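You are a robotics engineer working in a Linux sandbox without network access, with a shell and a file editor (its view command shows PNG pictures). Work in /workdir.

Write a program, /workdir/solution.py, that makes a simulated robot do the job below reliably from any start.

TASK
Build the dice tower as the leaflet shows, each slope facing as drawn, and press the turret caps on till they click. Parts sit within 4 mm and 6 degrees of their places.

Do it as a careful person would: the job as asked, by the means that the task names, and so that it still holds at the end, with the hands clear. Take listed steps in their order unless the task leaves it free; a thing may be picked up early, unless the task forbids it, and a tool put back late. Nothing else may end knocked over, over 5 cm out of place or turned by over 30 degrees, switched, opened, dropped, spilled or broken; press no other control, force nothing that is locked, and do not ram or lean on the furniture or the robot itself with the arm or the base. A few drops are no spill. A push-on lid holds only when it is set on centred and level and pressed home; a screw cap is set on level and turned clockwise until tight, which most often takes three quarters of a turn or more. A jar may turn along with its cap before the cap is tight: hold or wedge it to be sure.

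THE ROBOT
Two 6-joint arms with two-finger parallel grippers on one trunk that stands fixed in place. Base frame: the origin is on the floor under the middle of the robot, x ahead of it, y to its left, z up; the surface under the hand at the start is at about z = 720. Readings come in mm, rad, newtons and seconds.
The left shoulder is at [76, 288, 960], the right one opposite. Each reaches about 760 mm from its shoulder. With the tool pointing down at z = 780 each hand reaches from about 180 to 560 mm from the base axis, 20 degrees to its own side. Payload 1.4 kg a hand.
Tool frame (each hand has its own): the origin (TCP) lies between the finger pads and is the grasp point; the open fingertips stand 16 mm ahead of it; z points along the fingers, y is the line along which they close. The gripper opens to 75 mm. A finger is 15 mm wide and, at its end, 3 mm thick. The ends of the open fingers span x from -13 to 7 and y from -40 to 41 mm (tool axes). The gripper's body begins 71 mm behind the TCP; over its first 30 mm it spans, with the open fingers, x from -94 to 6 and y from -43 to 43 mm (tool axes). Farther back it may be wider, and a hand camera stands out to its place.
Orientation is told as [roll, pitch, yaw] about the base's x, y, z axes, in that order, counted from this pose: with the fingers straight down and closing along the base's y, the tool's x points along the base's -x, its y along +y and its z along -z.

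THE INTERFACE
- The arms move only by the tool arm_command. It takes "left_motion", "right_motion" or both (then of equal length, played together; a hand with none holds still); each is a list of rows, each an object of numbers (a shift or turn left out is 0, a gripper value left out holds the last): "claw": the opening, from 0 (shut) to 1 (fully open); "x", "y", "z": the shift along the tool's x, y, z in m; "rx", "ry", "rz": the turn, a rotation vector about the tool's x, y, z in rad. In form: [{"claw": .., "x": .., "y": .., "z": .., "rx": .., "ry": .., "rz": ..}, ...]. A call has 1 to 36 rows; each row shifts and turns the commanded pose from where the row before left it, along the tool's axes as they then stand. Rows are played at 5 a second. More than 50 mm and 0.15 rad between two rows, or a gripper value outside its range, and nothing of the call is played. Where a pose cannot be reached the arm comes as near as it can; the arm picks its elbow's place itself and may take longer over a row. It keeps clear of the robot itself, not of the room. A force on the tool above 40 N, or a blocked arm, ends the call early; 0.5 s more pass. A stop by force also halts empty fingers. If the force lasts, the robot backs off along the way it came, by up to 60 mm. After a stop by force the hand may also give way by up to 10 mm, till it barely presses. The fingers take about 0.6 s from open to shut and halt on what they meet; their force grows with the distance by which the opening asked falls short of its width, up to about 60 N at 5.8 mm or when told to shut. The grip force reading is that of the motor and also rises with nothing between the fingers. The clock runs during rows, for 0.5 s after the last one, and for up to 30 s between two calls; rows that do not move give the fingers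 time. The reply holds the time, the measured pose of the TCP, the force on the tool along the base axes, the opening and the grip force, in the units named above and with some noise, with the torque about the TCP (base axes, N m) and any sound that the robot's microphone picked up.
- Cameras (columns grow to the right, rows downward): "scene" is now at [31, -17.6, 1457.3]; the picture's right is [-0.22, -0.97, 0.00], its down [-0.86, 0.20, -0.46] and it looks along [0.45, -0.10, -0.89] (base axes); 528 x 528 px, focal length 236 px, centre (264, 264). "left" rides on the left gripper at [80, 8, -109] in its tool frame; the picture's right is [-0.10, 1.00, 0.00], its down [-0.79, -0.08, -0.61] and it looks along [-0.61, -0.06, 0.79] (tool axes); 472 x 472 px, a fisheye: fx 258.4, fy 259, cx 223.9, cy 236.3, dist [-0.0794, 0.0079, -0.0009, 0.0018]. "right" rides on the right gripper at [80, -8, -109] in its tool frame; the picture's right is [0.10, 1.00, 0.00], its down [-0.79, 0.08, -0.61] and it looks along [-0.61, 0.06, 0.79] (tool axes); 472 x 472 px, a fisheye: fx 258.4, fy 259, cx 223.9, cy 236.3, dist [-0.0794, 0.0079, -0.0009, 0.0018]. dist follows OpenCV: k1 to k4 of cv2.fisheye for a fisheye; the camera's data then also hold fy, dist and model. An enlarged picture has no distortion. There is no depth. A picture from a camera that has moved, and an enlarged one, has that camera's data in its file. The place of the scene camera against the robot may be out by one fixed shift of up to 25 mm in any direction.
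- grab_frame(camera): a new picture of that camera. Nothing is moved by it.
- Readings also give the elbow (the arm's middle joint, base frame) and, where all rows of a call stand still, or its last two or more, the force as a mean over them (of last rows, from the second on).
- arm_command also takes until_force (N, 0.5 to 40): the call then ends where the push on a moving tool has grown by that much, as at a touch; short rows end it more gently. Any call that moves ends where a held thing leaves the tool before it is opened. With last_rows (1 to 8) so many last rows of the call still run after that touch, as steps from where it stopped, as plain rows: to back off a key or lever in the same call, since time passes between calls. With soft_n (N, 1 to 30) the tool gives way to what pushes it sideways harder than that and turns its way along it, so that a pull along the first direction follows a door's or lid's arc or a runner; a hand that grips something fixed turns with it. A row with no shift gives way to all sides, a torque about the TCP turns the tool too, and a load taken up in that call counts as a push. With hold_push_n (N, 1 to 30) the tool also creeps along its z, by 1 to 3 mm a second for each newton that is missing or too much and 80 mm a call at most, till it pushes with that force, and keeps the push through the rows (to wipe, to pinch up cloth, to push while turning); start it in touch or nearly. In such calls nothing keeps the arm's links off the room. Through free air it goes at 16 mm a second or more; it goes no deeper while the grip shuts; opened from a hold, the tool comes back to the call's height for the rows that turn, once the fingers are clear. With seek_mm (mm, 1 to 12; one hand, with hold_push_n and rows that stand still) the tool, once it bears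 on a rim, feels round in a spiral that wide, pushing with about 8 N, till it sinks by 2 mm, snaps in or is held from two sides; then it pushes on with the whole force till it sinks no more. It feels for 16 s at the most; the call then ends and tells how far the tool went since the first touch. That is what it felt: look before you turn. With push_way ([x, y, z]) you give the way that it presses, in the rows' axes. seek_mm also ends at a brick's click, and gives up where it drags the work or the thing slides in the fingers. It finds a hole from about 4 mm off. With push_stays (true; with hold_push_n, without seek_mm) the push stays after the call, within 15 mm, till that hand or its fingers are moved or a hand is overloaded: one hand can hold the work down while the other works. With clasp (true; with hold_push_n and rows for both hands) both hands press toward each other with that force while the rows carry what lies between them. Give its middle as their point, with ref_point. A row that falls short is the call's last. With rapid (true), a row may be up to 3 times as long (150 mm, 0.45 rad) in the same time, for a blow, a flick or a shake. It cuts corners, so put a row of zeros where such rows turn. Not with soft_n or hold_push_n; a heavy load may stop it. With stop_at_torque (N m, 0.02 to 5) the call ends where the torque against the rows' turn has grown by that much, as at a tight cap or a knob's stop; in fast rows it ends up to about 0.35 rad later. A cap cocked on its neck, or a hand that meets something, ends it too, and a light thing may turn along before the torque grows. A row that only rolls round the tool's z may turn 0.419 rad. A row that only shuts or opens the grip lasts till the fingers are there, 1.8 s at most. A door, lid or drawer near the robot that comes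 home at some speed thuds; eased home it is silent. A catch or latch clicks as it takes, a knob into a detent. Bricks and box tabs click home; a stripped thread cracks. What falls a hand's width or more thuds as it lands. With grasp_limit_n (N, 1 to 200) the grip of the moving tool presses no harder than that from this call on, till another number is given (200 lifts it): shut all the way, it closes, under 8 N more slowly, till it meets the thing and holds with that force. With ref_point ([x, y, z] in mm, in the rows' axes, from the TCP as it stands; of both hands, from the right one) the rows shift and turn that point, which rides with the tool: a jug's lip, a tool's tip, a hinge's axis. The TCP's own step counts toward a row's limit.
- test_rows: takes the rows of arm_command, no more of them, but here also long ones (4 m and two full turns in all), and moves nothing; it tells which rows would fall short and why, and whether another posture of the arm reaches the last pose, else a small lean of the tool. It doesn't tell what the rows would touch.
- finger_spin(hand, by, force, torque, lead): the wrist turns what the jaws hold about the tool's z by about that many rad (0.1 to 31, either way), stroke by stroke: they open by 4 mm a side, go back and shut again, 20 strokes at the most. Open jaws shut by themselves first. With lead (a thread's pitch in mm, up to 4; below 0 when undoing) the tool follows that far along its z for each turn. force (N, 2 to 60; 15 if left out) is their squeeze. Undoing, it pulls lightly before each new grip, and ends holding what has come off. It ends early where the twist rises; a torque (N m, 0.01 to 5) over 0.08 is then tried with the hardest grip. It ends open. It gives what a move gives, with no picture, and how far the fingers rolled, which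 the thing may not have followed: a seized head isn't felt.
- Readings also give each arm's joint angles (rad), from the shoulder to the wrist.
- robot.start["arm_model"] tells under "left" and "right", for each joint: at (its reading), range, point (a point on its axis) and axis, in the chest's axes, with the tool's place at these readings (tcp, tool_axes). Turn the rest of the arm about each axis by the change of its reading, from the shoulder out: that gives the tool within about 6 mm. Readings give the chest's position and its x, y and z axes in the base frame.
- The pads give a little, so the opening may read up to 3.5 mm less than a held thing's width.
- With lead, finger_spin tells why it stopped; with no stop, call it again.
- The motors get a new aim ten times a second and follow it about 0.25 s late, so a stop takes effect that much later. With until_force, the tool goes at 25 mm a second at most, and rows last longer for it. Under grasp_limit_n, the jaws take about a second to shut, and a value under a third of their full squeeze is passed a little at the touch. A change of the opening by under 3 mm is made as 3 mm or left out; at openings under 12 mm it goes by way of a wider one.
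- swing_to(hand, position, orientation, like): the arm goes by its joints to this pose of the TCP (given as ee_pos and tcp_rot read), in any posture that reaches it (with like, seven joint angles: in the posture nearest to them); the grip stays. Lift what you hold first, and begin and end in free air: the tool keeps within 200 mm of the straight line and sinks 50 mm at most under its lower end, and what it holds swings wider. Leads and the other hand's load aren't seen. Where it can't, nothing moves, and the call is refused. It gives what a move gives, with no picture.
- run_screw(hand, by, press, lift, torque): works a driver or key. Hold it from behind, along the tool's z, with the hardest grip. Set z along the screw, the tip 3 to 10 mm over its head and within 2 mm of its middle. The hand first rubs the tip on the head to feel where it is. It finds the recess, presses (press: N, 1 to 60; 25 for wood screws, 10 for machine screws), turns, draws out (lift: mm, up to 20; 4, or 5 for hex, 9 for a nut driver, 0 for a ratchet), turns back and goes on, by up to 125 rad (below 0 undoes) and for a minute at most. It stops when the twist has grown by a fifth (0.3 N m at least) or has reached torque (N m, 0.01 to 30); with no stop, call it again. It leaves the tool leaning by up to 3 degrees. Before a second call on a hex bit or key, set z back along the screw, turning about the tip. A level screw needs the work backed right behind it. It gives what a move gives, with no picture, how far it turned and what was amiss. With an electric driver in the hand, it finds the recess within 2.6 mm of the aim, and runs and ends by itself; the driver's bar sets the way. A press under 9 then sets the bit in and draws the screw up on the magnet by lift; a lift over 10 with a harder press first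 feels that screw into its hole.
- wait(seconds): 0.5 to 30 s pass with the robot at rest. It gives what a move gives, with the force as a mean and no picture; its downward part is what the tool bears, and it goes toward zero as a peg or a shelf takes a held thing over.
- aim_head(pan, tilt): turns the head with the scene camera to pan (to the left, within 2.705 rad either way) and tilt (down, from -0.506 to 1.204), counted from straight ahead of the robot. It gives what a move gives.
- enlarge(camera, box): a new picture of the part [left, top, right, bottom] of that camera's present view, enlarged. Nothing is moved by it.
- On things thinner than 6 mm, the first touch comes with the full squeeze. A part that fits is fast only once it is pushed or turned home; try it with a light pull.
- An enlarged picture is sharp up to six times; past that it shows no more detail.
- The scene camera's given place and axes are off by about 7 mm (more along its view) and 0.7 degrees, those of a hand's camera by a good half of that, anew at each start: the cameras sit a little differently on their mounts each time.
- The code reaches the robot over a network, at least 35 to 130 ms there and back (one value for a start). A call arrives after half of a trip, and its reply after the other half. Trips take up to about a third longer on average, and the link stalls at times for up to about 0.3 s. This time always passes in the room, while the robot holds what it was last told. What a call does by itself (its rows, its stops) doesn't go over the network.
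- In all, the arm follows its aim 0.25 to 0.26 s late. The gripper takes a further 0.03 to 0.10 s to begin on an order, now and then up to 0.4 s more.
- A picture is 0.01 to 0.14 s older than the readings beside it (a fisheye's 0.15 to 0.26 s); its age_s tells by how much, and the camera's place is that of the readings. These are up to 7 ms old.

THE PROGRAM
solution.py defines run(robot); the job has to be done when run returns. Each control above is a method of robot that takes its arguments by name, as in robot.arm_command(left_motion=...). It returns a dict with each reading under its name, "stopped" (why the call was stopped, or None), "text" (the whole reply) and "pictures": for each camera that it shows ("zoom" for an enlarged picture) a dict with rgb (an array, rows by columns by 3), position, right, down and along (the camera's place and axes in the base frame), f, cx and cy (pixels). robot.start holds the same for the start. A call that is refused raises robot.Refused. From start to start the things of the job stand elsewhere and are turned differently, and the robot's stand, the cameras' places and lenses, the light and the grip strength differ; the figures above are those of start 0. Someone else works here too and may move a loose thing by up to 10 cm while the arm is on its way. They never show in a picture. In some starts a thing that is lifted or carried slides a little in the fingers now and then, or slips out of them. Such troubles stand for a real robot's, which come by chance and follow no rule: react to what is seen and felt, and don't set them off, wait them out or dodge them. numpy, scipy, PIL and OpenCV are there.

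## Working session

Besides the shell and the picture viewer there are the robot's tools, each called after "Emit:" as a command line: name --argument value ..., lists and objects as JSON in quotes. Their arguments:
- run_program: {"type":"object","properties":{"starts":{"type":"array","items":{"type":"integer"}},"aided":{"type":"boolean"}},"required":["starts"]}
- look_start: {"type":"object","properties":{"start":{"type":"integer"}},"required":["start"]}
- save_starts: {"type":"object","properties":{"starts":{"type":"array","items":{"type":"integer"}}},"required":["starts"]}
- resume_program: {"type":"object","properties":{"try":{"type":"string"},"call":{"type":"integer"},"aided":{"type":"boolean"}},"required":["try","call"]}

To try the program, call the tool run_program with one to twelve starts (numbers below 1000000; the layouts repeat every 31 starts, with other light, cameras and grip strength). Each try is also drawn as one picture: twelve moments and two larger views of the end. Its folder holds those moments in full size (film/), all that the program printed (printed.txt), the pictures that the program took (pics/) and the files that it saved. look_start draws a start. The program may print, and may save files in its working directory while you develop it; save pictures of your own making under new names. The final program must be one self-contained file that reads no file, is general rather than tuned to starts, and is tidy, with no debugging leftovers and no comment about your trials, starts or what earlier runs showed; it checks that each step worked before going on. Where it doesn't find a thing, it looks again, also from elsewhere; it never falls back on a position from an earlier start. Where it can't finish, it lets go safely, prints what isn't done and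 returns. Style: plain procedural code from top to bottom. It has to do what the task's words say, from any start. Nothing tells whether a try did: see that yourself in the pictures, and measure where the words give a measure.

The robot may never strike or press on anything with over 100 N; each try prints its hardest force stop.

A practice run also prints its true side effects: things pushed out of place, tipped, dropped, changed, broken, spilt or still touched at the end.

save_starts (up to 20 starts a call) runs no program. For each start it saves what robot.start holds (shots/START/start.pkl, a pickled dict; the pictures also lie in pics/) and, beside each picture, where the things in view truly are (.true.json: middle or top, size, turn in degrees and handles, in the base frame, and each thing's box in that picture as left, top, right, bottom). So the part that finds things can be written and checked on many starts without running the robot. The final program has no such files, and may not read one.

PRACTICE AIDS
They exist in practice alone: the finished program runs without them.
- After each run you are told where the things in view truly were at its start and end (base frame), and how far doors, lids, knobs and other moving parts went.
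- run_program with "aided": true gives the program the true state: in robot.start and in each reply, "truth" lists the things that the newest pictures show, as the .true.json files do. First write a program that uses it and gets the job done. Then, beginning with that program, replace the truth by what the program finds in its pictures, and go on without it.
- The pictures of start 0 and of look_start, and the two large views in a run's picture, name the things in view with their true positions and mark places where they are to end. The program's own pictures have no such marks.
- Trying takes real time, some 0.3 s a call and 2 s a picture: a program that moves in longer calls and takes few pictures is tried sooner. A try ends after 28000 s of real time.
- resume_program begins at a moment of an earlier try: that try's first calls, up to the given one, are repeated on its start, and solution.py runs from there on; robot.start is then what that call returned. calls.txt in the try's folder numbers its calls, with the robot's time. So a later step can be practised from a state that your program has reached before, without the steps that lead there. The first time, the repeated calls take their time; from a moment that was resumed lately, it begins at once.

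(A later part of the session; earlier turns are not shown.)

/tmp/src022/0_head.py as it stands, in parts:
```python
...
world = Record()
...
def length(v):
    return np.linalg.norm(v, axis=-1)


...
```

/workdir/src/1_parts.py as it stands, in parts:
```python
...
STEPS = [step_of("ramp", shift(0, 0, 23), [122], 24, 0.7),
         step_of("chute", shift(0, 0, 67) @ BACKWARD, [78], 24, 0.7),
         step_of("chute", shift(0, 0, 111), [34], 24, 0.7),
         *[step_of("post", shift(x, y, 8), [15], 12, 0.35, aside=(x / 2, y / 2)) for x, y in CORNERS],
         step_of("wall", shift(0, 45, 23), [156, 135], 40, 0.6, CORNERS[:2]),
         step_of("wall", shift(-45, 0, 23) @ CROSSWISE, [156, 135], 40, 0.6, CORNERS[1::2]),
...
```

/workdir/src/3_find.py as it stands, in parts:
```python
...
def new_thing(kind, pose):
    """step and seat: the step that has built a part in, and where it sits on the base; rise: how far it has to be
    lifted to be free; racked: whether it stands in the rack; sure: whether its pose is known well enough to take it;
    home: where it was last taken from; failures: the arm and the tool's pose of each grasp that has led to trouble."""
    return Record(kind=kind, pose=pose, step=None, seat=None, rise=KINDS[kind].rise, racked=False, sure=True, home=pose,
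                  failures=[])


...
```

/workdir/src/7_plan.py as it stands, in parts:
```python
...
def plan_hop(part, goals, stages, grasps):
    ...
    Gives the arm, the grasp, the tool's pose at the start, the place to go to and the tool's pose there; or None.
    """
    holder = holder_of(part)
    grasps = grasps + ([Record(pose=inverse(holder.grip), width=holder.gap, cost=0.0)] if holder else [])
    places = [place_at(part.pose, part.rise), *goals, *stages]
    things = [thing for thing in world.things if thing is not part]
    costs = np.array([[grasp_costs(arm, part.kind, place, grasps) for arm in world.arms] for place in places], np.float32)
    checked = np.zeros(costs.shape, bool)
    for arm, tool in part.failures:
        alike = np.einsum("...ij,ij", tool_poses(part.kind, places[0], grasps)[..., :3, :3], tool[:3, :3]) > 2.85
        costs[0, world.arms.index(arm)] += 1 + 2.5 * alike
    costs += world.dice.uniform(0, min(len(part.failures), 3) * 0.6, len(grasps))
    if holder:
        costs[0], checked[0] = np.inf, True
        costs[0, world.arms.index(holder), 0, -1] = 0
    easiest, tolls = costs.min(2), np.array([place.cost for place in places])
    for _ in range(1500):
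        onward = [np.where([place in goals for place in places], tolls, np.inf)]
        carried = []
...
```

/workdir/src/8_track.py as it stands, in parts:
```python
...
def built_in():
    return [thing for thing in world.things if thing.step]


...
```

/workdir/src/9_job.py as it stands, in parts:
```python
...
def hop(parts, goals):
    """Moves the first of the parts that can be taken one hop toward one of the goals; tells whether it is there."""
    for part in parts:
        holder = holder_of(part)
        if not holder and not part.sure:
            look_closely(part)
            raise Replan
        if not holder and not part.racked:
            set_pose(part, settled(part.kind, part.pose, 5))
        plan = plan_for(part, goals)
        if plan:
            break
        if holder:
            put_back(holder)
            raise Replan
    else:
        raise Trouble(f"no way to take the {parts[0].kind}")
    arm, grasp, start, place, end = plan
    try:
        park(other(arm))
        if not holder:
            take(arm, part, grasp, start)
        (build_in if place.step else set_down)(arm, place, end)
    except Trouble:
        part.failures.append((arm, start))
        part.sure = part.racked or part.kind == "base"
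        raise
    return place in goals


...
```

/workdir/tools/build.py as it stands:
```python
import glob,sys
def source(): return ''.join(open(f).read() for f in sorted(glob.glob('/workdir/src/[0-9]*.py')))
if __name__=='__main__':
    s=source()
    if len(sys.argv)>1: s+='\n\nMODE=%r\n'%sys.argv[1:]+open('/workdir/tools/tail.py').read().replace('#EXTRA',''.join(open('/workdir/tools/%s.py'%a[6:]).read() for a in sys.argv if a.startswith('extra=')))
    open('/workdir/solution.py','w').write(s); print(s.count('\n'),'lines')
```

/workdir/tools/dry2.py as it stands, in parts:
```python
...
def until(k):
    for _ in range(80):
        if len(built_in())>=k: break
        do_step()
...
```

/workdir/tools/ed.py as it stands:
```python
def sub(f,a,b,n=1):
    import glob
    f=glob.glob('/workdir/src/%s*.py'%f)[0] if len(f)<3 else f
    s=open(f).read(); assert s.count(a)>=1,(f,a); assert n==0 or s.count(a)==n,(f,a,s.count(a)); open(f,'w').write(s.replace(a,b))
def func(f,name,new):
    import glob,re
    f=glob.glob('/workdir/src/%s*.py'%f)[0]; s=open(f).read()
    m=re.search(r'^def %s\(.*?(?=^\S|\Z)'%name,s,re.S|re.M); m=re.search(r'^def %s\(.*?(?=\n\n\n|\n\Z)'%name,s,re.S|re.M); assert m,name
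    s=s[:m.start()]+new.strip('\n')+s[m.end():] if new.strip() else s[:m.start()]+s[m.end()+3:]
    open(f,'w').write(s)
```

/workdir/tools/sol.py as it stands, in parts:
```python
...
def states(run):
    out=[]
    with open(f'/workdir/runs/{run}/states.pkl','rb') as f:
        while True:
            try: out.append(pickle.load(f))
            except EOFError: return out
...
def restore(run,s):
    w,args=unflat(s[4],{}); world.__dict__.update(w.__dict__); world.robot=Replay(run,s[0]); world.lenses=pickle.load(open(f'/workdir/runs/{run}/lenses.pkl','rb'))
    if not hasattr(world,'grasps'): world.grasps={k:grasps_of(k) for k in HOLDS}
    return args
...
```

```bash
cd /workdir/tools && cat > dry3.py <<'E'
from dry2 import *
import dry2
a,b=int(sys.argv[2]),int(sys.argv[3])
for d in sorted(glob.glob('/workdir/runs/%s_*'%sys.argv[1])):
    run=os.path.basename(d); S=[s for s in states(run) if s[2]=='do_step' and s[3]==a]
    if not S: continue
    restore(run,S[0]); dry2.LOG=[]
    for part in built_in(): part.step = min(STEPS, key=lambda k: (k.kind != part.kind, length(k.seat[:3, 3] - part.seat[:3, 3])))
    for t in world.things: t.failures=[]
    try: until(b)
    except Trouble as e: dry2.LOG.append('FAIL')
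    print(run,' '.join(dry2.LOG),flush=True)
E
time python3 dry3.py 022 12 16
```

```text
022_start10 caL*15/43 caL*2/2 caL*38/52 caR8/8 caL*8/8 caL*38/52 caL12/12 caL*7/7 caL*52/38 caR23/23 caL*38/52 caR3/3Traceback (most recent call last):
  File "/workdir/src/4_arm.py", line 145, in send
    reply = note(world.robot.arm_command(**{arm.name + "_motion": rows[first:first + 36]}))
                 ^^^^^^^^^^^^^^^^^^^^^^^
AttributeError: 'Replay' object has no attribute 'arm_command'

During handling of the above exception, another exception occurred:

Traceback (most recent call last):
  File "/workdir/tools/dry3.py", line 10, in <module>
    try: until(b)
         ~~~~~^^^
  File "/workdir/tools/dry2.py", line 21, in until
    do_step()
    ~~~~~~~^^
  File "/workdir/src/9_job.py", line 428, in do_step
    hunt(step.kind)
    ~~~~^^^^^^^^^^^
  File "/workdir/src/8_track.py", line 132, in hunt
    park(arm)
    ~~~~^^^^^
  File "/workdir/src/5_room.py", line 127, in park
    travel(arm, rest)
    ~~~~~~^^^^^^^^^^^
  File "/workdir/src/5_room.py", line 112, in travel
    follow(arm, np.vstack([swing(arm, a, b) for a, b in zip(stops, stops[1:])]))
    ~~~~~~^^^^^^^^^^^^^^^^^^^^^^^^^^^^^^^^^^^^^^^^^^^^^^^^^^^^^^^^^^^^^^^^^^^^^^
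  File "/workdir/src/4_arm.py", line 164, in follow
    send(arm, np.clip([*ahead, *[ahead[-1]] * 3, aims[-1]], LOWEST - 0.025, HIGHEST + 0.025))
    ~~~~^^^^^^^^^^^^^^^^^^^^^^^^^^^^^^^^^^^^^^^^^^^^^^^^^^^^^^^^^^^^^^^^^^^^^^^^^^^^^^^^^^^^^
  File "/workdir/src/4_arm.py", line 147, in send
    except world.robot.Refused as refusal:
           ^^^^^^^^^^^^^^^^^^^
AttributeError: 'Replay' object has no attribute 'Refused'

real	0m31.415s
user	0m30.595s
sys	0m0.800s
```

```bash
cd /workdir/tools && sed -i 's/except Trouble as e: dry2/except (Trouble,AttributeError) as e: dry2/' dry3.py && time python3 dry3.py 022 12 16 | tail -n +2
```

```text
022_start12 caL*37/53 caL22/22 caL*2/2 caL*38/52 caL12/12 caL*38/52 caR18/17 FAIL
022_start17 caL*38/38 caR23/23 caL*38/52 caL13/13 caL*2/2 caL*38/52 caR13/13 caL*52/55 caL*52/38 caL22/22
022_start2 caL*47/43 caR8/8 caL17/17 caR*53/37 caR2/2 caL*38/52 caR2/2
022_start32 caL*38/52 caL*51/38 caL*2/2 caL*52/38 caL18/18 caL8/9 caL*38/52 caR2/1 caL17/18
022_start37 caL*2/2 caL*38/52 caL*27/27 caL*38/52 caL13/13 caL*2/2 caL*38/52 caL2/1 caL*51/38 caL18/18 caL12/12
022_start38 caL*2/2 caL22/22 caL*35/52 caL12/12 caL*1/2 caL*38/52 caR12/12 caL*38/52 caR2/2
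022_start40 caL*38/52 caL*33/33 caL*52/38 caR17/17 caL*38/52 caL13/13 caL*22/22 caR13/13 caL*50/10 caL*52/38 caL22/22
022_start44 caL*45/15(4s) caL*52/38 caR13/13 caL*46/47 caL*52/38 caR12/12 caL*51/38 caR2/2 caL*37/53 caR17/17
022_start47 caL*2/2 caL*12/12 caR*53/37 caR13/13 caR*53/37 caR7/7 caL*52/38 caR13/13 caL*38/52 caR7/7
022_start50 caR*53/37 caR13/13 caL*2/2 caL*52/38 caL13/13 caL*15/13 caR*52/38 caR2/2 caL*8/8 caR*52/38 caR3/3
real	2m37.446s
user	2m33.469s
sys	0m3.944s
```

```bash
cd /workdir && python3 tools/build.py dev=1 && df -h /workdir | tail -1
```

```text
2366 lines
/dev/vda        252G  2.4G   79G   3% /
```

Emit:
run_program --starts '[63,65,66,67,68,69,70,71,73,47,50,2]'

```text
start 63: the program ran to its end; ended at 220 s after 101 calls; force stops 0; side effects: tower ramp is still touched; picture: runs/023_start63/film.png
truly, at the start (base frame, mm): dice tower base middle [590.0, -96.0, 792.0], turned -87.0 degrees; dice ramp middle [419.0, -78.0, 742.0], turned 4.0 degrees; dice chute middle [576.0, 413.0, 742.0], turned 43.0 degrees; dice chute middle [344.0, -202.0, 742.0], turned 55.0 degrees; corner post middle [366.0, -332.0, 813.0], turned -100.0 degrees; corner post middle [356.0, -386.0, 813.0], turned -100.0 degrees; corner post middle [346.0, -441.0, 813.0], turned -100.0 degrees; corner post middle [337.0, -495.0, 813.0], turned -100.0 degrees; wall panel middle [543.0, -364.0, 794.0], turned -10.0 degrees; wall panel middle [524.0, -472.0, 794.0], turned -10.0 degrees; gate panel middle [514.0, -526.0, 794.0], turned -10.0 degrees; window panel middle [533.0, -418.0, 794.0], turned -10.0 degrees; tower crown middle [585.0, 124.0, 741.0], turned -104.0 degrees; end fence middle [423.0, -383.0, 745.0], turned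 -100.0 degrees; turret cap middle [313.0, 14.0, 731.0], turned -174.0 degrees; turret cap middle [420.0, 189.0, 739.0], turned 144.0 degrees
truly, at the end (base frame, mm): dice tower base middle [470.0, -87.0, 792.0], turned -19.0 degrees; dice ramp middle [393.0, 392.0, 772.0], turned -60.0 degrees; dice chute middle [576.0, 413.0, 742.0], turned 43.0 degrees; dice chute middle [344.0, -202.0, 742.0], turned 55.0 degrees; corner post middle [366.0, -332.0, 813.0], turned -100.0 degrees; corner post middle [356.0, -386.0, 813.0], turned -100.0 degrees; corner post middle [346.0, -441.0, 813.0], turned -100.0 degrees; corner post middle [337.0, -495.0, 813.0], turned -100.0 degrees; wall panel middle [543.0, -364.0, 794.0], turned -10.0 degrees; wall panel middle [524.0, -472.0, 794.0], turned -10.0 degrees; gate panel middle [514.0, -526.0, 794.0], turned -10.0 degrees; window panel middle [533.0, -418.0, 794.0], turned -10.0 degrees; tower crown middle [585.0, 124.0, 741.0], turned -104.0 degrees; end fence middle [423.0, -383.0, 745.0], turned -100.0 degrees; turret cap middle [313.0, 14.0, 731.0], turned -174.0 degrees; turret cap middle [420.0, 189.0, 739.0], turned 144.0 degrees
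Trying again: the ramp does not show in the fingers.
                         ~~~~^^^
  File "solution.py", line 2263, in flat
    if isinstance(x, (list, tuple)): return ('L' if isinstance(x, list) else 'T', [flat(v) for v in x])
                                                                                   ~~~~^^^
  File "solution.py", line 2262, in flat
    if isinstance(x, Record): return ('R', {k: flat(v) for k, v in x.__dict__.items()}, id(x))
                                               ~~~~^^^
  File "solution.py", line 2262, in flat
    if isinstance(x, Record): return ('R', {k: flat(v) for k, v in x.__dict__.items()}, id(x))
                                               ~~~~^^^
RecursionError: maximum recursion depth exceeded

calls 101 sim 219.4 real 289 cpu 30

start 65: the program ran to its end; ended at 926 s after 535 calls; force stops 0; side effects: tower post1 is still touched; picture: runs/023_start65/film.png
truly, at the start (base frame, mm): dice tower base middle [431.0, -51.0, 792.0], turned 171.0 degrees; dice ramp middle [489.0, 98.0, 742.0], turned 140.0 degrees; dice chute middle [418.0, 221.0, 750.0], turned 60.0 degrees; dice chute middle [250.0, 351.0, 750.0], turned -113.0 degrees; corner post middle [249.0, -255.0, 813.0], turned -96.0 degrees; corner post middle [243.0, -310.0, 813.0], turned -96.0 degrees; corner post middle [238.0, -364.0, 813.0], turned -96.0 degrees; corner post middle [233.0, -419.0, 813.0], turned -96.0 degrees; wall panel middle [428.0, -272.0, 794.0], turned -6.0 degrees; wall panel middle [417.0, -382.0, 794.0], turned -6.0 degrees; gate panel middle [412.0, -437.0, 794.0], turned -6.0 degrees; window panel middle [423.0, -327.0, 794.0], turned -6.0 degrees; tower crown middle [511.0, 455.0, 738.0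], turned 30.0 degrees; end fence middle [310.0, -301.0, 745.0], turned -96.0 degrees; turret cap middle [360.0, 73.0, 731.0], turned 127.0 degrees; turret cap middle [375.0, 337.0, 743.0], turned -90.0 degrees
truly, at the end (base frame, mm): dice tower base middle [420.0, -74.0, 792.0], turned -12.0 degrees; dice ramp middle [360.0, -62.0, 765.0], turned -12.0 degrees; dice chute middle [360.0, -61.0, 809.0], turned 168.0 degrees; dice chute middle [360.0, -62.0, 853.0], turned -12.0 degrees; corner post middle [413.0, -27.0, 813.0], turned -102.0 degrees; corner post middle [326.0, -8.0, 842.0], turned -106.0 degrees; corner post middle [238.0, -364.0, 813.0], turned -96.0 degrees; wall panel middle [428.0, -272.0, 794.0], turned -6.0 degrees; wall panel middle [417.0, -382.0, 794.0], turned -6.0 degrees; gate panel middle [412.0, -437.0, 794.0], turned -6.0 degrees; window panel middle [422.0, -327.0, 794.0], turned -6.0 degrees; tower crown middle [511.0, 455.0, 738.0], turned 30.0 degrees; end fence middle [309.0, -301.0, 745.0], turned -96.0 degrees; turret cap middle [360.0, 73.0, 731.0], turned 127.0 degrees; turret cap middle [375.0, 337.0, 743.0], turned -90.0 degrees; turret cap middle [271.0, 472.0, 731.0], turned 140.0 degrees
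Trying again: the left hand's camera does not find the base.
Trying again: the post does not go into its place.
                         ~~~~^^^
  File "solution.py", line 2263, in flat
    if isinstance(x, (list, tuple)): return ('L' if isinstance(x, list) else 'T', [flat(v) for v in x])
                                                                                   ~~~~^^^
  File "solution.py", line 2262, in flat
    if isinstance(x, Record): return ('R', {k: flat(v) for k, v in x.__dict__.items()}, id(x))
                                               ~~~~^^^
  File "solution.py", line 2262, in flat
    if isinstance(x, Record): return ('R', {k: flat(v) for k, v in x.__dict__.items()}, id(x))
                                               ~~~~^^^
RecursionError: maximum recursion depth exceeded

calls 535 sim 925.6 real 1399 cpu 73

start 66: the program ran to its end; ended at 2057 s after 1180 calls; force stops 0; side effects: none; picture: runs/023_start66/film.png
truly, at the start (base frame, mm): dice tower base middle [434.0, -51.0, 792.0], turned -158.0 degrees; dice ramp middle [248.0, 14.0, 742.0], turned 90.0 degrees; dice chute middle [236.0, 390.0, 750.0], turned 147.0 degrees; dice chute middle [536.0, 117.0, 742.0], turned -56.0 degrees; corner post middle [254.0, -260.0, 813.0], turned -94.0 degrees; corner post middle [251.0, -314.0, 813.0], turned -93.0 degrees; corner post middle [248.0, -369.0, 813.0], turned -93.0 degrees; corner post middle [245.0, -424.0, 813.0], turned -93.0 degrees; wall panel middle [434.0, -270.0, 794.0], turned -3.0 degrees; wall panel middle [427.0, -379.0, 794.0], turned -3.0 degrees; gate panel middle [424.0, -434.0, 794.0], turned -3.0 degrees; window panel middle [431.0, -325.0, 794.0], turned -3.0 degrees; tower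 crown middle [288.0, 184.0, 741.0], turned -83.0 degrees; end fence middle [317.0, -303.0, 745.0], turned -93.0 degrees; turret cap middle [434.0, 109.0, 731.0], turned 99.0 degrees; turret cap middle [364.0, 324.0, 743.0], turned -93.0 degrees
truly, at the end (base frame, mm): dice tower base middle [436.0, -117.0, 792.0], turned -15.0 degrees; dice ramp middle [376.0, -102.0, 765.0], turned -15.0 degrees; dice chute middle [376.0, -103.0, 853.0], turned -14.0 degrees; dice chute middle [376.0, -102.0, 809.0], turned 166.0 degrees; corner post middle [431.0, -69.0, 813.0], turned -105.0 degrees; corner post middle [344.0, -47.0, 813.0], turned -14.0 degrees; corner post middle [408.0, -157.0, 813.0], turned -105.0 degrees; corner post middle [321.0, -135.0, 813.0], turned 75.0 degrees; wall panel middle [387.0, -59.0, 809.0], turned -15.0 degrees; wall panel middle [333.0, -90.0, 809.0], turned 76.0 degrees; gate panel middle [420.0, -114.0, 809.0], turned 75.0 degrees; window panel middle [364.0, -146.0, 809.0], turned -15.0 degrees; tower crown middle [376.0, -102.0, 891.0], turned -104.0 degrees; end fence middle [545.0, -145.0, 745.0], turned -105.0 degrees; turret cap middle [431.0, -69.0, 904.0], turned -80.0 degrees; turret cap middle [344.0, -47.0, 904.0], turned 115.0 degrees
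The tower is built.
calls 1180 sim 2057.2 real 2835 cpu 186

start 67: the program ran to its end; ended at 1209 s after 674 calls; force stops 0; side effects: tower window is still touched; picture: runs/023_start67/film.png
truly, at the start (base frame, mm): dice tower base middle [589.0, -4.0, 792.0], turned 72.0 degrees; dice ramp middle [362.0, 478.0, 742.0], turned -176.0 degrees; dice chute middle [360.0, 305.0, 750.0], turned 169.0 degrees; dice chute middle [392.0, 69.0, 742.0], turned -22.0 degrees; corner post middle [343.0, -240.0, 813.0], turned -91.0 degrees; corner post middle [342.0, -295.0, 813.0], turned -91.0 degrees; corner post middle [341.0, -350.0, 813.0], turned -91.0 degrees; corner post middle [339.0, -405.0, 813.0], turned -91.0 degrees; wall panel middle [523.0, -244.0, 794.0], turned -1.0 degrees; wall panel middle [521.0, -354.0, 794.0], turned -1.0 degrees; gate panel middle [519.0, -409.0, 794.0], turned -1.0 degrees; window panel middle [522.0, -299.0, 794.0], turned -1.0 degrees; tower crown middle [553.0, 291.0, 741.0], turned 82.0 degrees; end fence middle [407.0, -281.0, 745.0], turned -91.0 degrees; turret cap middle [430.0, 350.0, 739.0], turned -30.0 degrees; turret cap middle [652.0, 184.0, 731.0], turned 51.0 degrees
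truly, at the end (base frame, mm): dice tower base middle [422.0, -85.0, 792.0], turned -13.0 degrees; dice ramp middle [361.0, -71.0, 765.0], turned -14.0 degrees; dice chute middle [362.0, -72.0, 853.0], turned -13.0 degrees; dice chute middle [361.0, -72.0, 809.0], turned 166.0 degrees; corner post middle [416.0, -35.0, 814.0], turned -13.0 degrees; corner post middle [328.0, -13.0, 814.0], turned -13.0 degrees; corner post middle [395.0, -125.0, 813.0], turned 167.0 degrees; corner post middle [302.0, -109.0, 814.0], turned 77.0 degrees; wall panel middle [372.0, -24.0, 810.0], turned -14.0 degrees; wall panel middle [319.0, -56.0, 819.0], turned 78.0 degrees; gate panel middle [519.0, -409.0, 794.0], turned -1.0 degrees; window panel middle [355.0, -114.0, 994.0], turned -13.0 degrees; tower crown middle [553.0, 291.0, 741.0], turned 82.0 degrees; end fence middle [407.0, -281.0, 745.0], turned -91.0 degrees; turret cap middle [742.0, 326.0, 731.0], turned 0.0 degrees; turret cap middle [432.0, 352.0, 739.0], turned 60.0 degrees
Trying again: the wall does not sit right.
Trying again: the window does not sit right.
                         ~~~~^^^
  File "solution.py", line 2263, in flat
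    if isinstance(x, (list, tuple)): return ('L' if isinstance(x, list) else 'T', [flat(v) for v in x])
                                                                                   ~~~~^^^
  File "solution.py", line 2262, in flat
    if isinstance(x, Record): return ('R', {k: flat(v) for k, v in x.__dict__.items()}, id(x))
                                               ~~~~^^^
  File "solution.py", line 2262, in flat
    if isinstance(x, Record): return ('R', {k: flat(v) for k, v in x.__dict__.items()}, id(x))
                                               ~~~~^^^
RecursionError: maximum recursion depth exceeded

calls 674 sim 1209.3 real 1929 cpu 116

start 68: the program ran to its end; ended at 991 s after 641 calls; force stops 0; side effects: tower post2 is still touched; picture: runs/023_start68/film.png
truly, at the start (base frame, mm): dice tower base middle [492.0, -99.0, 792.0], turned -91.0 degrees; dice ramp middle [436.0, 371.0, 750.0], turned 132.0 degrees; dice chute middle [435.0, 173.0, 750.0], turned 96.0 degrees; dice chute middle [354.0, -160.0, 742.0], turned 0.0 degrees; corner post middle [312.0, -303.0, 813.0], turned -93.0 degrees; corner post middle [309.0, -358.0, 813.0], turned -93.0 degrees; corner post middle [307.0, -412.0, 813.0], turned -93.0 degrees; corner post middle [304.0, -467.0, 813.0], turned -93.0 degrees; wall panel middle [492.0, -312.0, 794.0], turned -3.0 degrees; wall panel middle [486.0, -422.0, 794.0], turned -3.0 degrees; gate panel middle [483.0, -477.0, 794.0], turned -3.0 degrees; window panel middle [489.0, -367.0, 794.0], turned -3.0 degrees; tower crown middle [562.0, 186.0, 741.0], turned -160.0 degrees; end fence middle [375.0, -346.0, 745.0], turned -93.0 degrees; turret cap middle [341.0, 406.0, 731.0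], turned 101.0 degrees; turret cap middle [411.0, 245.0, 739.0], turned 79.0 degrees
truly, at the end (base frame, mm): dice tower base middle [398.0, -18.0, 792.0], turned -12.0 degrees; dice ramp middle [337.0, -5.0, 765.0], turned -11.0 degrees; dice chute middle [337.0, -6.0, 853.0], turned -13.0 degrees; dice chute middle [337.0, -6.0, 809.0], turned 169.0 degrees; corner post middle [391.0, 29.0, 813.0], turned -13.0 degrees; corner post middle [302.0, 48.0, 813.0], turned -12.0 degrees; corner post middle [379.0, -52.0, 829.0], turned -104.0 degrees; corner post middle [304.0, -467.0, 813.0], turned -93.0 degrees; wall panel middle [492.0, -312.0, 794.0], turned -3.0 degrees; wall panel middle [486.0, -422.0, 794.0], turned -3.0 degrees; gate panel middle [483.0, -477.0, 794.0], turned -3.0 degrees; window panel middle [489.0, -367.0, 794.0], turned -3.0 degrees; tower crown middle [562.0, 186.0, 741.0], turned -160.0 degrees; end fence middle [375.0, -346.0, 745.0], turned -93.0 degrees; turret cap middle [341.0, 406.0, 731.0], turned 101.0 degrees; turret cap middle [412.0, 248.0, 739.0], turned 73.0 degrees
Trying again: the post does not go into its place.
                         ~~~~^^^
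  File "solution.py", line 2263, in flat
    if isinstance(x, (list, tuple)): return ('L' if isinstance(x, list) else 'T', [flat(v) for v in x])
                                                                                   ~~~~^^^
  File "solution.py", line 2262, in flat
    if isinstance(x, Record): return ('R', {k: flat(v) for k, v in x.__dict__.items()}, id(x))
                                               ~~~~^^^
  File "solution.py", line 2262, in flat
    if isinstance(x, Record): return ('R', {k: flat(v) for k, v in x.__dict__.items()}, id(x))
                                               ~~~~^^^
RecursionError: maximum recursion depth exceeded

calls 641 sim 990.6 real 1965 cpu 74

start 69: the program ran to its end; ended at 1226 s after 633 calls; force stops 0; side effects: none; picture: runs/023_start69/film.png
truly, at the start (base frame, mm): dice tower base middle [492.0, -100.0, 792.0], turned -102.0 degrees; dice ramp middle [656.0, 363.0, 742.0], turned -65.0 degrees; dice chute middle [304.0, -37.0, 742.0], turned -129.0 degrees; dice chute middle [282.0, 100.0, 750.0], turned -115.0 degrees; corner post middle [307.0, -339.0, 813.0], turned -94.0 degrees; corner post middle [303.0, -394.0, 813.0], turned -94.0 degrees; corner post middle [300.0, -449.0, 813.0], turned -94.0 degrees; corner post middle [296.0, -503.0, 813.0], turned -94.0 degrees; wall panel middle [486.0, -350.0, 794.0], turned -4.0 degrees; wall panel middle [479.0, -460.0, 794.0], turned -4.0 degrees; gate panel middle [476.0, -515.0, 794.0], turned -4.0 degrees; window panel middle [483.0, -405.0, 794.0], turned -4.0 degrees; tower crown middle [547.0, 133.0, 741.0], turned 105.0 degrees; end fence middle [369.0, -383.0, 745.0], turned -94.0 degrees; turret cap middle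 [369.0, 335.0, 732.0], turned 13.0 degrees; turret cap middle [425.0, 237.0, 743.0], turned -90.0 degrees
truly, at the end (base frame, mm): dice tower base middle [418.0, -78.0, 792.0], turned -12.0 degrees; dice ramp middle [357.0, -65.0, 765.0], turned -13.0 degrees; dice chute middle [357.0, -66.0, 853.0], turned -10.0 degrees; dice chute middle [357.0, -66.0, 809.0], turned 169.0 degrees; corner post middle [411.0, -30.0, 813.0], turned -12.0 degrees; corner post middle [323.0, -12.0, 813.0], turned -12.0 degrees; corner post middle [392.0, -119.0, 813.0], turned -102.0 degrees; corner post middle [304.0, -100.0, 813.0], turned 78.0 degrees; wall panel middle [367.0, -22.0, 809.0], turned -12.0 degrees; wall panel middle [499.0, -192.0, 739.0], turned 88.0 degrees; gate panel middle [476.0, -515.0, 794.0], turned -4.0 degrees; window panel middle [483.0, -405.0, 794.0], turned -4.0 degrees; tower crown middle [547.0, 133.0, 741.0], turned 105.0 degrees; end fence middle [369.0, -383.0, 745.0], turned -94.0 degrees; turret cap middle [369.0, 335.0, 732.0], turned 13.0 degrees; turret cap middle [425.0, 237.0, 743.0], turned -90.0 degrees
Trying again: the right arm did not get there (stopped in row 24 (right hand): the held thing left the tool; the commanded pose is now the measured one).
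Trying again: the wall is not where it seemed to be.
Trying again: the wall is not where it was.
Trying again: the wall is not where it seemed to be.
Trying again: no way to take the wall.
Trying again: no way to take the wall.
Trying again: no way to take the wall.
Trying again: no way to take the wall.
Stopped: no way to take the wall.
Not built in: wall, window, gate, crown, cap, cap, cap, cap, fence.
calls 633 sim 1225.7 real 1951 cpu 352

start 70: the program ran to its end; ended at 1908 s after 1048 calls; force stops 0; side effects: none; picture: runs/023_start70/film.png
truly, at the start (base frame, mm): dice tower base middle [566.0, -147.0, 792.0], turned -89.0 degrees; dice ramp middle [375.0, -163.0, 742.0], turned -20.0 degrees; dice chute middle [444.0, 433.0, 742.0], turned -159.0 degrees; dice chute middle [349.0, 145.0, 750.0], turned -75.0 degrees; corner post middle [351.0, -342.0, 813.0], turned -91.0 degrees; corner post middle [351.0, -397.0, 813.0], turned -91.0 degrees; corner post middle [350.0, -452.0, 813.0], turned -91.0 degrees; corner post middle [349.0, -507.0, 813.0], turned -91.0 degrees; wall panel middle [531.0, -345.0, 794.0], turned -1.0 degrees; wall panel middle [530.0, -454.0, 794.0], turned -1.0 degrees; gate panel middle [529.0, -509.0, 794.0], turned -1.0 degrees; window panel middle [531.0, -400.0, 794.0], turned -1.0 degrees; tower crown middle [636.0, 64.0, 738.0], turned -179.0 degrees; end fence middle [416.0, -383.0, 745.0], turned -91.0 degrees; turret cap middle [337.0, -7.0, 731.0], turned -164.0 degrees; turret cap middle [505.0, 188.0, 739.0], turned 13.0 degrees
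truly, at the end (base frame, mm): dice tower base middle [437.0, -164.0, 792.0], turned -13.0 degrees; dice ramp middle [377.0, -150.0, 765.0], turned -13.0 degrees; dice chute middle [377.0, -151.0, 853.0], turned -12.0 degrees; dice chute middle [377.0, -150.0, 809.0], turned 168.0 degrees; corner post middle [431.0, -116.0, 813.0], turned -13.0 degrees; corner post middle [343.0, -96.0, 813.0], turned -13.0 degrees; corner post middle [411.0, -204.0, 813.0], turned -13.0 degrees; corner post middle [323.0, -185.0, 813.0], turned -13.0 degrees; wall panel middle [387.0, -106.0, 809.0], turned -13.0 degrees; wall panel middle [332.0, -140.0, 809.0], turned 77.0 degrees; gate panel middle [421.0, -161.0, 809.0], turned 76.0 degrees; window panel middle [366.0, -194.0, 809.0], turned -13.0 degrees; tower crown middle [377.0, -150.0, 891.0], turned 167.0 degrees; end fence middle [547.0, -188.0, 745.0], turned 77.0 degrees; turret cap middle [431.0, -116.0, 904.0], turned -17.0 degrees; turret cap middle [411.0, -204.0, 904.0], turned 119.0 degrees
The tower is built.
calls 1048 sim 1907.8 real 2687 cpu 167

start 71: the program ran to its end; ended at 344 s after 167 calls; force stops 1, the hardest at 40 N; side effects: tower ramp is still touched; tower base is still touched; picture: runs/023_start71/film.png
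truly, at the start (base frame, mm): dice tower base middle [539.0, 28.0, 792.0], turned 168.0 degrees; dice ramp middle [580.0, 504.0, 742.0], turned -74.0 degrees; dice chute middle [336.0, 35.0, 742.0], turned 39.0 degrees; dice chute middle [315.0, 375.0, 750.0], turned -140.0 degrees; corner post middle [337.0, -236.0, 813.0], turned -85.0 degrees; corner post middle [342.0, -290.0, 813.0], turned -85.0 degrees; corner post middle [347.0, -345.0, 813.0], turned -85.0 degrees; corner post middle [352.0, -400.0, 813.0], turned -85.0 degrees; wall panel middle [516.0, -219.0, 794.0], turned 5.0 degrees; wall panel middle [526.0, -329.0, 794.0], turned 5.0 degrees; gate panel middle [531.0, -384.0, 794.0], turned 5.0 degrees; window panel middle [521.0, -274.0, 794.0], turned 5.0 degrees; tower crown middle [510.0, 240.0, 741.0], turned -90.0 degrees; end fence middle [405.0, -270.0, 745.0], turned -85.0 degrees; turret cap middle [386.0, 187.0, 739.0], turned 87.0 degrees; turret cap middle [427.0, 343.0, 739.0], turned 97.0 degrees
truly, at the end (base frame, mm): dice tower base middle [440.0, -67.0, 792.0], turned -11.0 degrees; dice ramp middle [380.0, -56.0, 768.0], turned -11.0 degrees; dice chute middle [336.0, 525.0, 742.0], turned 90.0 degrees; dice chute middle [315.0, 375.0, 750.0], turned -140.0 degrees; corner post middle [337.0, -236.0, 813.0], turned -85.0 degrees; corner post middle [342.0, -290.0, 813.0], turned -85.0 degrees; corner post middle [347.0, -345.0, 813.0], turned -85.0 degrees; corner post middle [352.0, -400.0, 813.0], turned -85.0 degrees; wall panel middle [516.0, -219.0, 794.0], turned 5.0 degrees; wall panel middle [526.0, -329.0, 794.0], turned 5.0 degrees; gate panel middle [531.0, -384.0, 794.0], turned 5.0 degrees; window panel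 middle [521.0, -274.0, 794.0], turned 5.0 degrees; tower crown middle [510.0, 240.0, 741.0], turned -90.0 degrees; end fence middle [405.0, -270.0, 745.0], turned -85.0 degrees; turret cap middle [386.0, 187.0, 739.0], turned 87.0 degrees; turret cap middle [427.0, 343.0, 739.0], turned 97.0 degrees
Trying again: the left arm did not get there (stopped in row 4 (left hand): the force on the tool passed its limit at 40 N (the readings are from after the stop); the commanded pose is now the measured one).
                         ~~~~^^^
  File "solution.py", line 2263, in flat
    if isinstance(x, (list, tuple)): return ('L' if isinstance(x, list) else 'T', [flat(v) for v in x])
                                                                                   ~~~~^^^
  File "solution.py", line 2262, in flat
    if isinstance(x, Record): return ('R', {k: flat(v) for k, v in x.__dict__.items()}, id(x))
                                               ~~~~^^^
  File "solution.py", line 2262, in flat
    if isinstance(x, Record): return ('R', {k: flat(v) for k, v in x.__dict__.items()}, id(x))
                                               ~~~~^^^
RecursionError: maximum recursion depth exceeded

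calls 167 sim 344.2 real 470 cpu 44

start 73: the program ran to its end; ended at 1105 s after 592 calls; force stops 0; side effects: none; picture: runs/023_start73/film.png
truly, at the start (base frame, mm): dice tower base middle [550.0, -40.0, 792.0], turned -16.0 degrees; dice ramp middle [348.0, 59.0, 742.0], turned 57.0 degrees; dice chute middle [340.0, 443.0, 747.0], turned 70.0 degrees; dice chute middle [368.0, 343.0, 750.0], turned -115.0 degrees; corner post middle [363.0, -229.0, 813.0], turned -101.0 degrees; corner post middle [352.0, -283.0, 813.0], turned -101.0 degrees; corner post middle [342.0, -337.0, 813.0], turned -101.0 degrees; corner post middle [331.0, -391.0, 813.0], turned -101.0 degrees; wall panel middle [540.0, -264.0, 794.0], turned -11.0 degrees; wall panel middle [518.0, -372.0, 794.0], turned -11.0 degrees; gate panel middle [508.0, -426.0, 794.0], turned -11.0 degrees; window panel middle [529.0, -318.0, 794.0], turned -11.0 degrees; tower crown middle [491.0, 176.0, 741.0], turned 79.0 degrees; end fence middle [419.0, -281.0, 745.0], turned -101.0 degrees; turret cap middle [636.0, 506.0, 731.0], turned 117.0 degrees; turret cap middle [479.0, 321.0, 739.0], turned 136.0 degrees
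truly, at the end (base frame, mm): dice tower base middle [453.0, -119.0, 792.0], turned -12.0 degrees; dice ramp middle [392.0, -106.0, 765.0], turned -12.0 degrees; dice chute middle [392.0, -106.0, 853.0], turned -13.0 degrees; dice chute middle [392.0, -105.0, 809.0], turned 167.0 degrees; corner post middle [446.0, -71.0, 813.0], turned -12.0 degrees; corner post middle [358.0, -51.0, 813.0], turned -12.0 degrees; corner post middle [427.0, -159.0, 813.0], turned -102.0 degrees; corner post middle [339.0, -140.0, 813.0], turned 78.0 degrees; wall panel middle [403.0, -61.0, 809.0], turned -13.0 degrees; wall panel middle [348.0, -95.0, 809.0], turned 78.0 degrees; gate panel middle [508.0, -426.0, 794.0], turned -11.0 degrees; window panel middle [451.0, -235.0, 756.0], turned 72.0 degrees; tower crown middle [491.0, 176.0, 741.0], turned 79.0 degrees; end fence middle [419.0, -281.0, 745.0], turned -101.0 degrees; turret cap middle [636.0, 506.0, 731.0], turned 117.0 degrees; turret cap middle [477.0, 320.0, 739.0], turned -149.0 degrees
Trying again: no way to take the window.
Trying again: no way to take the window.
Trying again: no way to take the window.
Trying again: no way to take the window.
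Trying again: no way to take the window.
Trying again: no way to take the window.
Trying again: no way to take the window.
Trying again: no way to take the window.
Stopped: no way to take the window.
Not built in: window, gate, crown, cap, cap, cap, cap, fence.
calls 592 sim 1089.3 real 1702 cpu 204

start 47: the program ran to its end; ended at 1919 s after 1072 calls; force stops 0; side effects: none; picture: runs/023_start47/film.png
truly, at the start (base frame, mm): dice tower base middle [469.0, -145.0, 792.0], turned -135.0 degrees; dice ramp middle [276.0, -30.0, 742.0], turned -180.0 degrees; dice chute middle [714.0, 267.0, 742.0], turned -7.0 degrees; dice chute middle [439.0, 36.0, 742.0], turned -84.0 degrees; corner post middle [300.0, -341.0, 813.0], turned -89.0 degrees; corner post middle [301.0, -396.0, 813.0], turned -89.0 degrees; corner post middle [302.0, -451.0, 813.0], turned -89.0 degrees; corner post middle [303.0, -506.0, 813.0], turned -89.0 degrees; wall panel middle [480.0, -338.0, 794.0], turned 1.0 degrees; wall panel middle [482.0, -448.0, 794.0], turned 1.0 degrees; gate panel middle [483.0, -503.0, 794.0], turned 1.0 degrees; window panel middle [481.0, -393.0, 794.0], turned 1.0 degrees; tower crown middle [561.0, 138.0, 739.0], turned 7.0 degrees; end fence middle [366.0, -380.0, 745.0], turned -89.0 degrees; turret cap middle [481.0, 238.0, 739.0], turned -76.0 degrees; turret cap middle [398.0, 216.0, 739.0], turned -91.0 degrees
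truly, at the end (base frame, mm): dice tower base middle [450.0, -181.0, 792.0], turned -12.0 degrees; dice ramp middle [389.0, -168.0, 765.0], turned -12.0 degrees; dice chute middle [389.0, -168.0, 853.0], turned -12.0 degrees; dice chute middle [389.0, -168.0, 809.0], turned 169.0 degrees; corner post middle [443.0, -133.0, 813.0], turned -12.0 degrees; corner post middle [355.0, -114.0, 813.0], turned -13.0 degrees; corner post middle [424.0, -221.0, 813.0], turned 168.0 degrees; corner post middle [335.0, -203.0, 813.0], turned -102.0 degrees; wall panel middle [399.0, -124.0, 809.0], turned -12.0 degrees; wall panel middle [345.0, -159.0, 809.0], turned 78.0 degrees; gate panel middle [433.0, -178.0, 809.0], turned 78.0 degrees; window panel middle [379.0, -212.0, 809.0], turned -12.0 degrees; tower crown middle [389.0, -168.0, 891.0], turned -12.0 degrees; end fence middle [560.0, -204.0, 745.0], turned -102.0 degrees; turret cap middle [355.0, -114.0, 904.0], turned 130.0 degrees; turret cap middle [443.0, -133.0, 904.0], turned -43.0 degrees
Trying again: the cap is not where it was.
The tower is built.
calls 1072 sim 1919.5 real 2611 cpu 172

start 50: the program ran to its end; ended at 1826 s after 1032 calls; force stops 0; side effects: none; picture: runs/023_start50/film.png
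truly, at the start (base frame, mm): dice tower base middle [547.0, -152.0, 792.0], turned 47.0 degrees; dice ramp middle [377.0, 65.0, 750.0], turned -84.0 degrees; dice chute middle [348.0, -80.0, 742.0], turned -9.0 degrees; dice chute middle [369.0, 147.0, 750.0], turned -84.0 degrees; corner post middle [355.0, -371.0, 813.0], turned -96.0 degrees; corner post middle [350.0, -426.0, 813.0], turned -96.0 degrees; corner post middle [344.0, -481.0, 813.0], turned -96.0 degrees; corner post middle [338.0, -535.0, 813.0], turned -96.0 degrees; wall panel middle [534.0, -390.0, 794.0], turned -6.0 degrees; wall panel middle [523.0, -499.0, 794.0], turned -6.0 degrees; gate panel middle [517.0, -554.0, 794.0], turned -6.0 degrees; window panel middle [529.0, -444.0, 794.0], turned -6.0 degrees; tower crown middle [526.0, 98.0, 741.0], turned -166.0 degrees; end fence middle [416.0, -418.0, 745.0], turned -96.0 degrees; turret cap middle [437.0, 312.0, 728.0], turned 89.0 degrees; turret cap middle [475.0, 184.0, 739.0], turned -91.0 degrees
truly, at the end (base frame, mm): dice tower base middle [448.0, -100.0, 792.0], turned -12.0 degrees; dice ramp middle [387.0, -86.0, 765.0], turned -13.0 degrees; dice chute middle [388.0, -87.0, 853.0], turned -12.0 degrees; dice chute middle [387.0, -87.0, 809.0], turned 169.0 degrees; corner post middle [353.0, -33.0, 813.0], turned -12.0 degrees; corner post middle [422.0, -140.0, 813.0], turned -12.0 degrees; corner post middle [334.0, -122.0, 813.0], turned 78.0 degrees; wall panel middle [397.0, -43.0, 809.0], turned -12.0 degrees; wall panel middle [344.0, -77.0, 809.0], turned 78.0 degrees; gate panel middle [431.0, -96.0, 809.0], turned 77.0 degrees; window panel middle [378.0, -131.0, 809.0], turned -12.0 degrees; tower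 crown middle [388.0, -87.0, 891.0], turned 168.0 degrees; end fence middle [558.0, -124.0, 745.0], turned 78.0 degrees; turret cap middle [422.0, -140.0, 904.0], turned -88.0 degrees; turret cap middle [441.0, -52.0, 904.0], turned 150.0 degrees; turret cap middle [353.0, -33.0, 904.0], turned 44.0 degrees
The tower is built.
calls 1032 sim 1826.4 real 2618 cpu 174

start 2: the program ran to its end; ended at 1028 s after 576 calls; force stops 0; side effects: none; picture: runs/023_start2/film.png
truly, at the start (base frame, mm): dice tower base middle [570.0, -188.0, 792.0], turned -91.0 degrees; dice ramp middle [373.0, -188.0, 742.0], turned -155.0 degrees; dice chute middle [710.0, 233.0, 742.0], turned -23.0 degrees; dice chute middle [351.0, 109.0, 750.0], turned -91.0 degrees; corner post middle [347.0, -408.0, 813.0], turned -87.0 degrees; corner post middle [350.0, -463.0, 813.0], turned -87.0 degrees; corner post middle [352.0, -518.0, 813.0], turned -87.0 degrees; corner post middle [355.0, -573.0, 813.0], turned -87.0 degrees; wall panel middle [527.0, -400.0, 794.0], turned 3.0 degrees; wall panel middle [532.0, -509.0, 794.0], turned 3.0 degrees; gate panel middle [535.0, -564.0, 794.0], turned 3.0 degrees; window panel middle [530.0, -455.0, 794.0], turned 3.0 degrees; tower crown middle [489.0, 51.0, 741.0], turned -91.0 degrees; end fence middle [414.0, -445.0, 745.0], turned -87.0 degrees; turret cap middle [275.0, 36.0, 735.0], turned -168.0 degrees; turret cap middle [457.0, 149.0, 743.0], turned -91.0 degrees
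truly, at the end (base frame, mm): dice tower base middle [449.0, -128.0, 792.0], turned -14.0 degrees; dice ramp middle [389.0, -112.0, 765.0], turned -14.0 degrees; dice chute middle [388.0, -113.0, 853.0], turned -13.0 degrees; dice chute middle [389.0, -113.0, 809.0], turned 166.0 degrees; corner post middle [444.0, -80.0, 813.0], turned -13.0 degrees; corner post middle [356.0, -59.0, 813.0], turned -14.0 degrees; corner post middle [422.0, -167.0, 813.0], turned -103.0 degrees; corner post middle [335.0, -146.0, 813.0], turned 75.0 degrees; wall panel middle [400.0, -70.0, 809.0], turned -14.0 degrees; wall panel middle [674.0, -246.0, 760.0], turned 132.0 degrees; gate panel middle [535.0, -564.0, 794.0], turned 3.0 degrees; window panel middle [530.0, -455.0, 794.0], turned 3.0 degrees; tower crown middle [489.0, 51.0, 741.0], turned -91.0 degrees; end fence middle [414.0, -445.0, 745.0], turned -87.0 degrees; turret cap middle [275.0, 36.0, 735.0], turned -168.0 degrees; turret cap middle [457.0, 149.0, 743.0], turned -91.0 degrees
Trying again: the right arm did not get there (stopped in row 14 (right hand): the held thing left the tool; the commanded pose is now the measured one).
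Trying again: the wall is not where it seemed to be.
Trying again: no way to take the wall.
Trying again: no way to take the wall.
Trying again: no way to take the wall.
Trying again: no way to take the wall.
Trying again: no way to take the wall.
Trying again: no way to take the wall.
Stopped: no way to take the wall.
Not built in: wall, window, gate, crown, cap, cap, cap, cap, fence.
calls 576 sim 1027.2 real 1654 cpu 245
```

```bash
cd /workdir && python3 - <<'E'
import sys; sys.path.insert(0,'/workdir/tools')
from ed import *
sub('9','part.failures.append((arm, start))','part.failures.append((world.arms.index(arm), start))')
sub('7','''    for arm, tool in part.failures:''','''    for a, tool in part.failures:''')
sub('7','costs[0, world.arms.index(arm)] += 1 + 2.5','costs[0, a] += 1 + 2.5')
sub('3',"failures: the arm and the tool's pose of each","failures: the arm's number and the tool's pose for each")
E
grep SLID runs/023_*/trace.txt | sed 's/  */ /g' | cut -c1-150; cat > tools/s <<'E'
#!/bin/bash
/workdir/tools/show $1 $2 $3 400 | sed 's/look_at_work .* \([0-9]*\/[0-9]*\) d /work \1 d /' | grep -v "set_fing\|back_off" | cut -c1-${4:-160}
E
chmod +x tools/s; tools/s 023_start65 420 490 | head -60
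```

```text
runs/023_start47/trace.txt: 230 433.6 = allow_for_sliding SLID [-0.0 0.0 1.4][-0.0 0.0 0.1]
runs/023_start66/trace.txt: 328 596.2 = allow_for_sliding SLID [-0.0 -0.0 1.4][-0.0 0.0 0.0]
runs/023_start66/trace.txt: 375 669.5 = allow_for_sliding SLID [0.3 -0.1 -1.0][-0.1 -0.2 0.0]
runs/023_start67/trace.txt: 319 614.5 = allow_for_sliding SLID [-0.1 0.0 1.5][0.0 0.2 -0.0]
 431 777.4 = line_up 0.84 in 12
 434 777.4 = work 93/581 d [0.0 -0.1 -0.0][0.0 -0.0 -0.5] in base [-42.8 47.1 27.0 0.6 -0.6 -2.6]
 443 791.9 = line_up 0.54 in 9
 446 791.9 = work 94/590 d [-0.0 -0.1 -0.2][-0.0 0.0 -0.5] in base [-44.0 46.6 26.1 0.5 -0.3 -1.9]
 448 798.5 = jiggle 2.0 1.2 h 16.4 -> 16.2 top 16.2 off [0.8 0.1]
 449 802.5 = jiggle 2.0 1.7 h 16.2 -> 16.3 top 16.3 off [0.8 0.4]
 450 806.4 = jiggle 2.0 2.2 h 16.3 -> 16.2 top 16.3 off [1.8 -0.1]
 451 810.4 = jiggle 2.0 2.7 h 16.2 -> 14.8 top 14.8 off [-0.7 -0.3]
 451 810.4 = enter False h 14.8
 452 812.1 hover_at right step4 15 0.35 
 455 812.1 = work 95/593 d [0.2 0.3 -0.2][0.1 -0.1 -0.4] in base [-45.0 46.2 37.2 0.1 0.1 -0.5]
 464 827.1 = line_up 0.49 in 9
 467 827.1 = work 89/599 d [0.1 0.0 -0.1][0.1 -0.0 -0.7] in base [-44.4 47.1 26.5 0.5 -0.0 -0.5]
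 469 830.7 = line_up 0.35 in 2
 472 830.7 = work 89/596 d [0.0 -0.0 0.2][-0.0 0.0 0.1] in base [-43.7 46.6 26.7 0.4 -0.2 -0.7]
 474 837.2 = jiggle 2.0 1.2 h 15.1 -> 14.7 top 14.7 off [-1.3 0.7]
 475 841.3 = jiggle 2.0 1.7 h 14.7 -> 14.7 top 14.7 off [-0.6 0.3]
 476 845.3 = jiggle 2.0 2.2 h 14.7 -> 14.7 top 14.7 off [-0.3 0.2]
 477 849.2 = jiggle 2.0 2.7 h 14.7 -> 14.7 top 14.8 off [-0.7 0.2]
 477 849.2 = enter False h 14.7
 478 851.0 hover_at right step4 15 0.35 
 481 851.0 = work 91/592 d [-0.1 0.0 0.1][0.0 0.1 0.1] in base [-45.1 46.2 38.1 0.1 0.3 0.0]
```

```bash
cd /workdir && tools/s 023_start65 380 431 | tail -22;  tools/s 023_start65 482 540 | grep -v line_up; python3 tools/seats.py 023 | grep -v median | cut -c1-200; grep calibrate_arms runs/023_start65/trace.txt
```

```text
 382 706.9 = line_up 0.44 in 6
 385 706.9 = work 95/591 d [-0.2 0.0 0.2][-0.0 0.1 0.0] in base [-44.3 46.2 25.8 -0.1 -0.1 -1.2]
 387 713.3 = jiggle 2.0 1.2 h 15.6 -> 15.2 top 15.2 off [-0.5 0.2]
 388 717.3 = jiggle 2.0 1.7 h 15.2 -> 15.2 top 15.2 off [-0.5 0.2]
 389 721.2 = jiggle 2.0 2.2 h 15.2 -> 15.1 top 15.1 off [0.0 0.0]
 390 725.2 = jiggle 2.0 2.7 h 15.1 -> 15.2 top 15.2 off [-1.1 0.7]
 390 725.2 = enter False h 15.2
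 391 726.9 hover_at right step4 15 0.35 
 394 726.9 = work 93/589 d [-0.0 -0.1 -0.2][0.1 0.0 -0.6] in base [-44.8 46.7 37.4 -0.0 0.1 -0.4]
 406 746.7 = line_up 1.29 in 12
 409 746.7 = work 92/518 d [-0.6 0.8 1.2][0.0 0.0 4.4] in base [-44.8 46.4 27.1 -0.5 0.1 7.2]
 416 758.3 = line_up 0.28 in 7
 419 758.3 = work 92/595 d [0.4 -0.5 -1.0][-0.0 0.1 -3.3] in base [-44.8 46.6 25.0 0.6 0.2 -3.3]
 431 777.4 = line_up 0.84 in 12
 494 867.5 = work 91/516 d [-0.3 0.7 -0.1][0.1 -0.1 3.1] in base [-43.8 47.1 27.0 0.7 -0.3 3.9]
 504 878.9 = work 91/589 d [0.2 -0.3 -0.0][0.0 0.0 -1.5] in base [-44.3 47.4 27.2 0.7 -0.4 -3.4]
 515 892.0 = work 92/587 d [-0.0 -0.0 0.0][-0.0 0.0 -0.2] in base [-43.2 45.9 26.0 0.4 -0.5 -2.8]
 525 903.5 = work 87/595 d [-0.2 0.2 0.4][0.0 -0.0 1.1] in base [-45.3 47.0 26.3 0.6 -0.1 0.7]
 529 905.6 = work 91/595 d [0.3 -0.4 -0.5][-0.1 0.0 -2.5] in base [-43.9 46.5 25.8 0.6 -0.2 -0.8]
 531 912.0 = jiggle 2.0 1.2 h 14.8 -> 14.4 top 14.5 off [-0.8 0.3]
 532 916.0 = jiggle 2.0 1.7 h 14.4 -> 14.3 top 14.3 off [-0.3 0.2]
 533 919.9 = jiggle 2.0 2.2 h 14.3 -> 14.3 top 14.3 off [-0.6 0.2]
 534 923.9 = jiggle 2.0 2.7 h 14.3 -> 14.3 top 14.3 off [-0.6 0.2]
 534 923.9 = enter False h 14.3
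 535 925.6 RAISE build_in Trouble('the post does not go into its place') 
 535 925.6 Traceback (most recent call last):
slope 31 jiggles needed [28  2  1] failed 0
post 45 jiggles needed [31  4] failed 10
     F [0.5, 0.5, 0.0, 1.3] 23/65 390
     F [0.8, 0.9, 1.8, 0.8] 23/65 451
     F [1.5, 0.7, 0.4, 0.7] 23/65 477
     F [0.9, 0.4, 0.6, 0.6] 23/65 534
     F [3.5, 3.5, 3.5, 3.6] 23/68 386
     F [1.1, 1.2, 8.8] 23/69 327
     F [0.7, 4.4, 3.7, 6.4] 23/69 359
panel156 23 jiggles needed [23] failed 0
panel135 23 jiggles needed [23] failed 0
crown 4 jiggles needed [4] failed 0
cap 16 jiggles needed [16] failed 0
fence 4 jiggles needed [0 1 1 1 1] failed 0
     T [1.9, 1.6, 1.8] 23/47 1062
     T [0.3, 0.3, 1.0, 1.1] 23/70 1038
  38   84.1   RAISE calibrate_arms Trouble("the left hand's camera does not find the base") 
  75  179.2  = calibrate_arms [-21 0 -6 -45 -15 -14] [-36 5 -5 -2 -32 -31]
```

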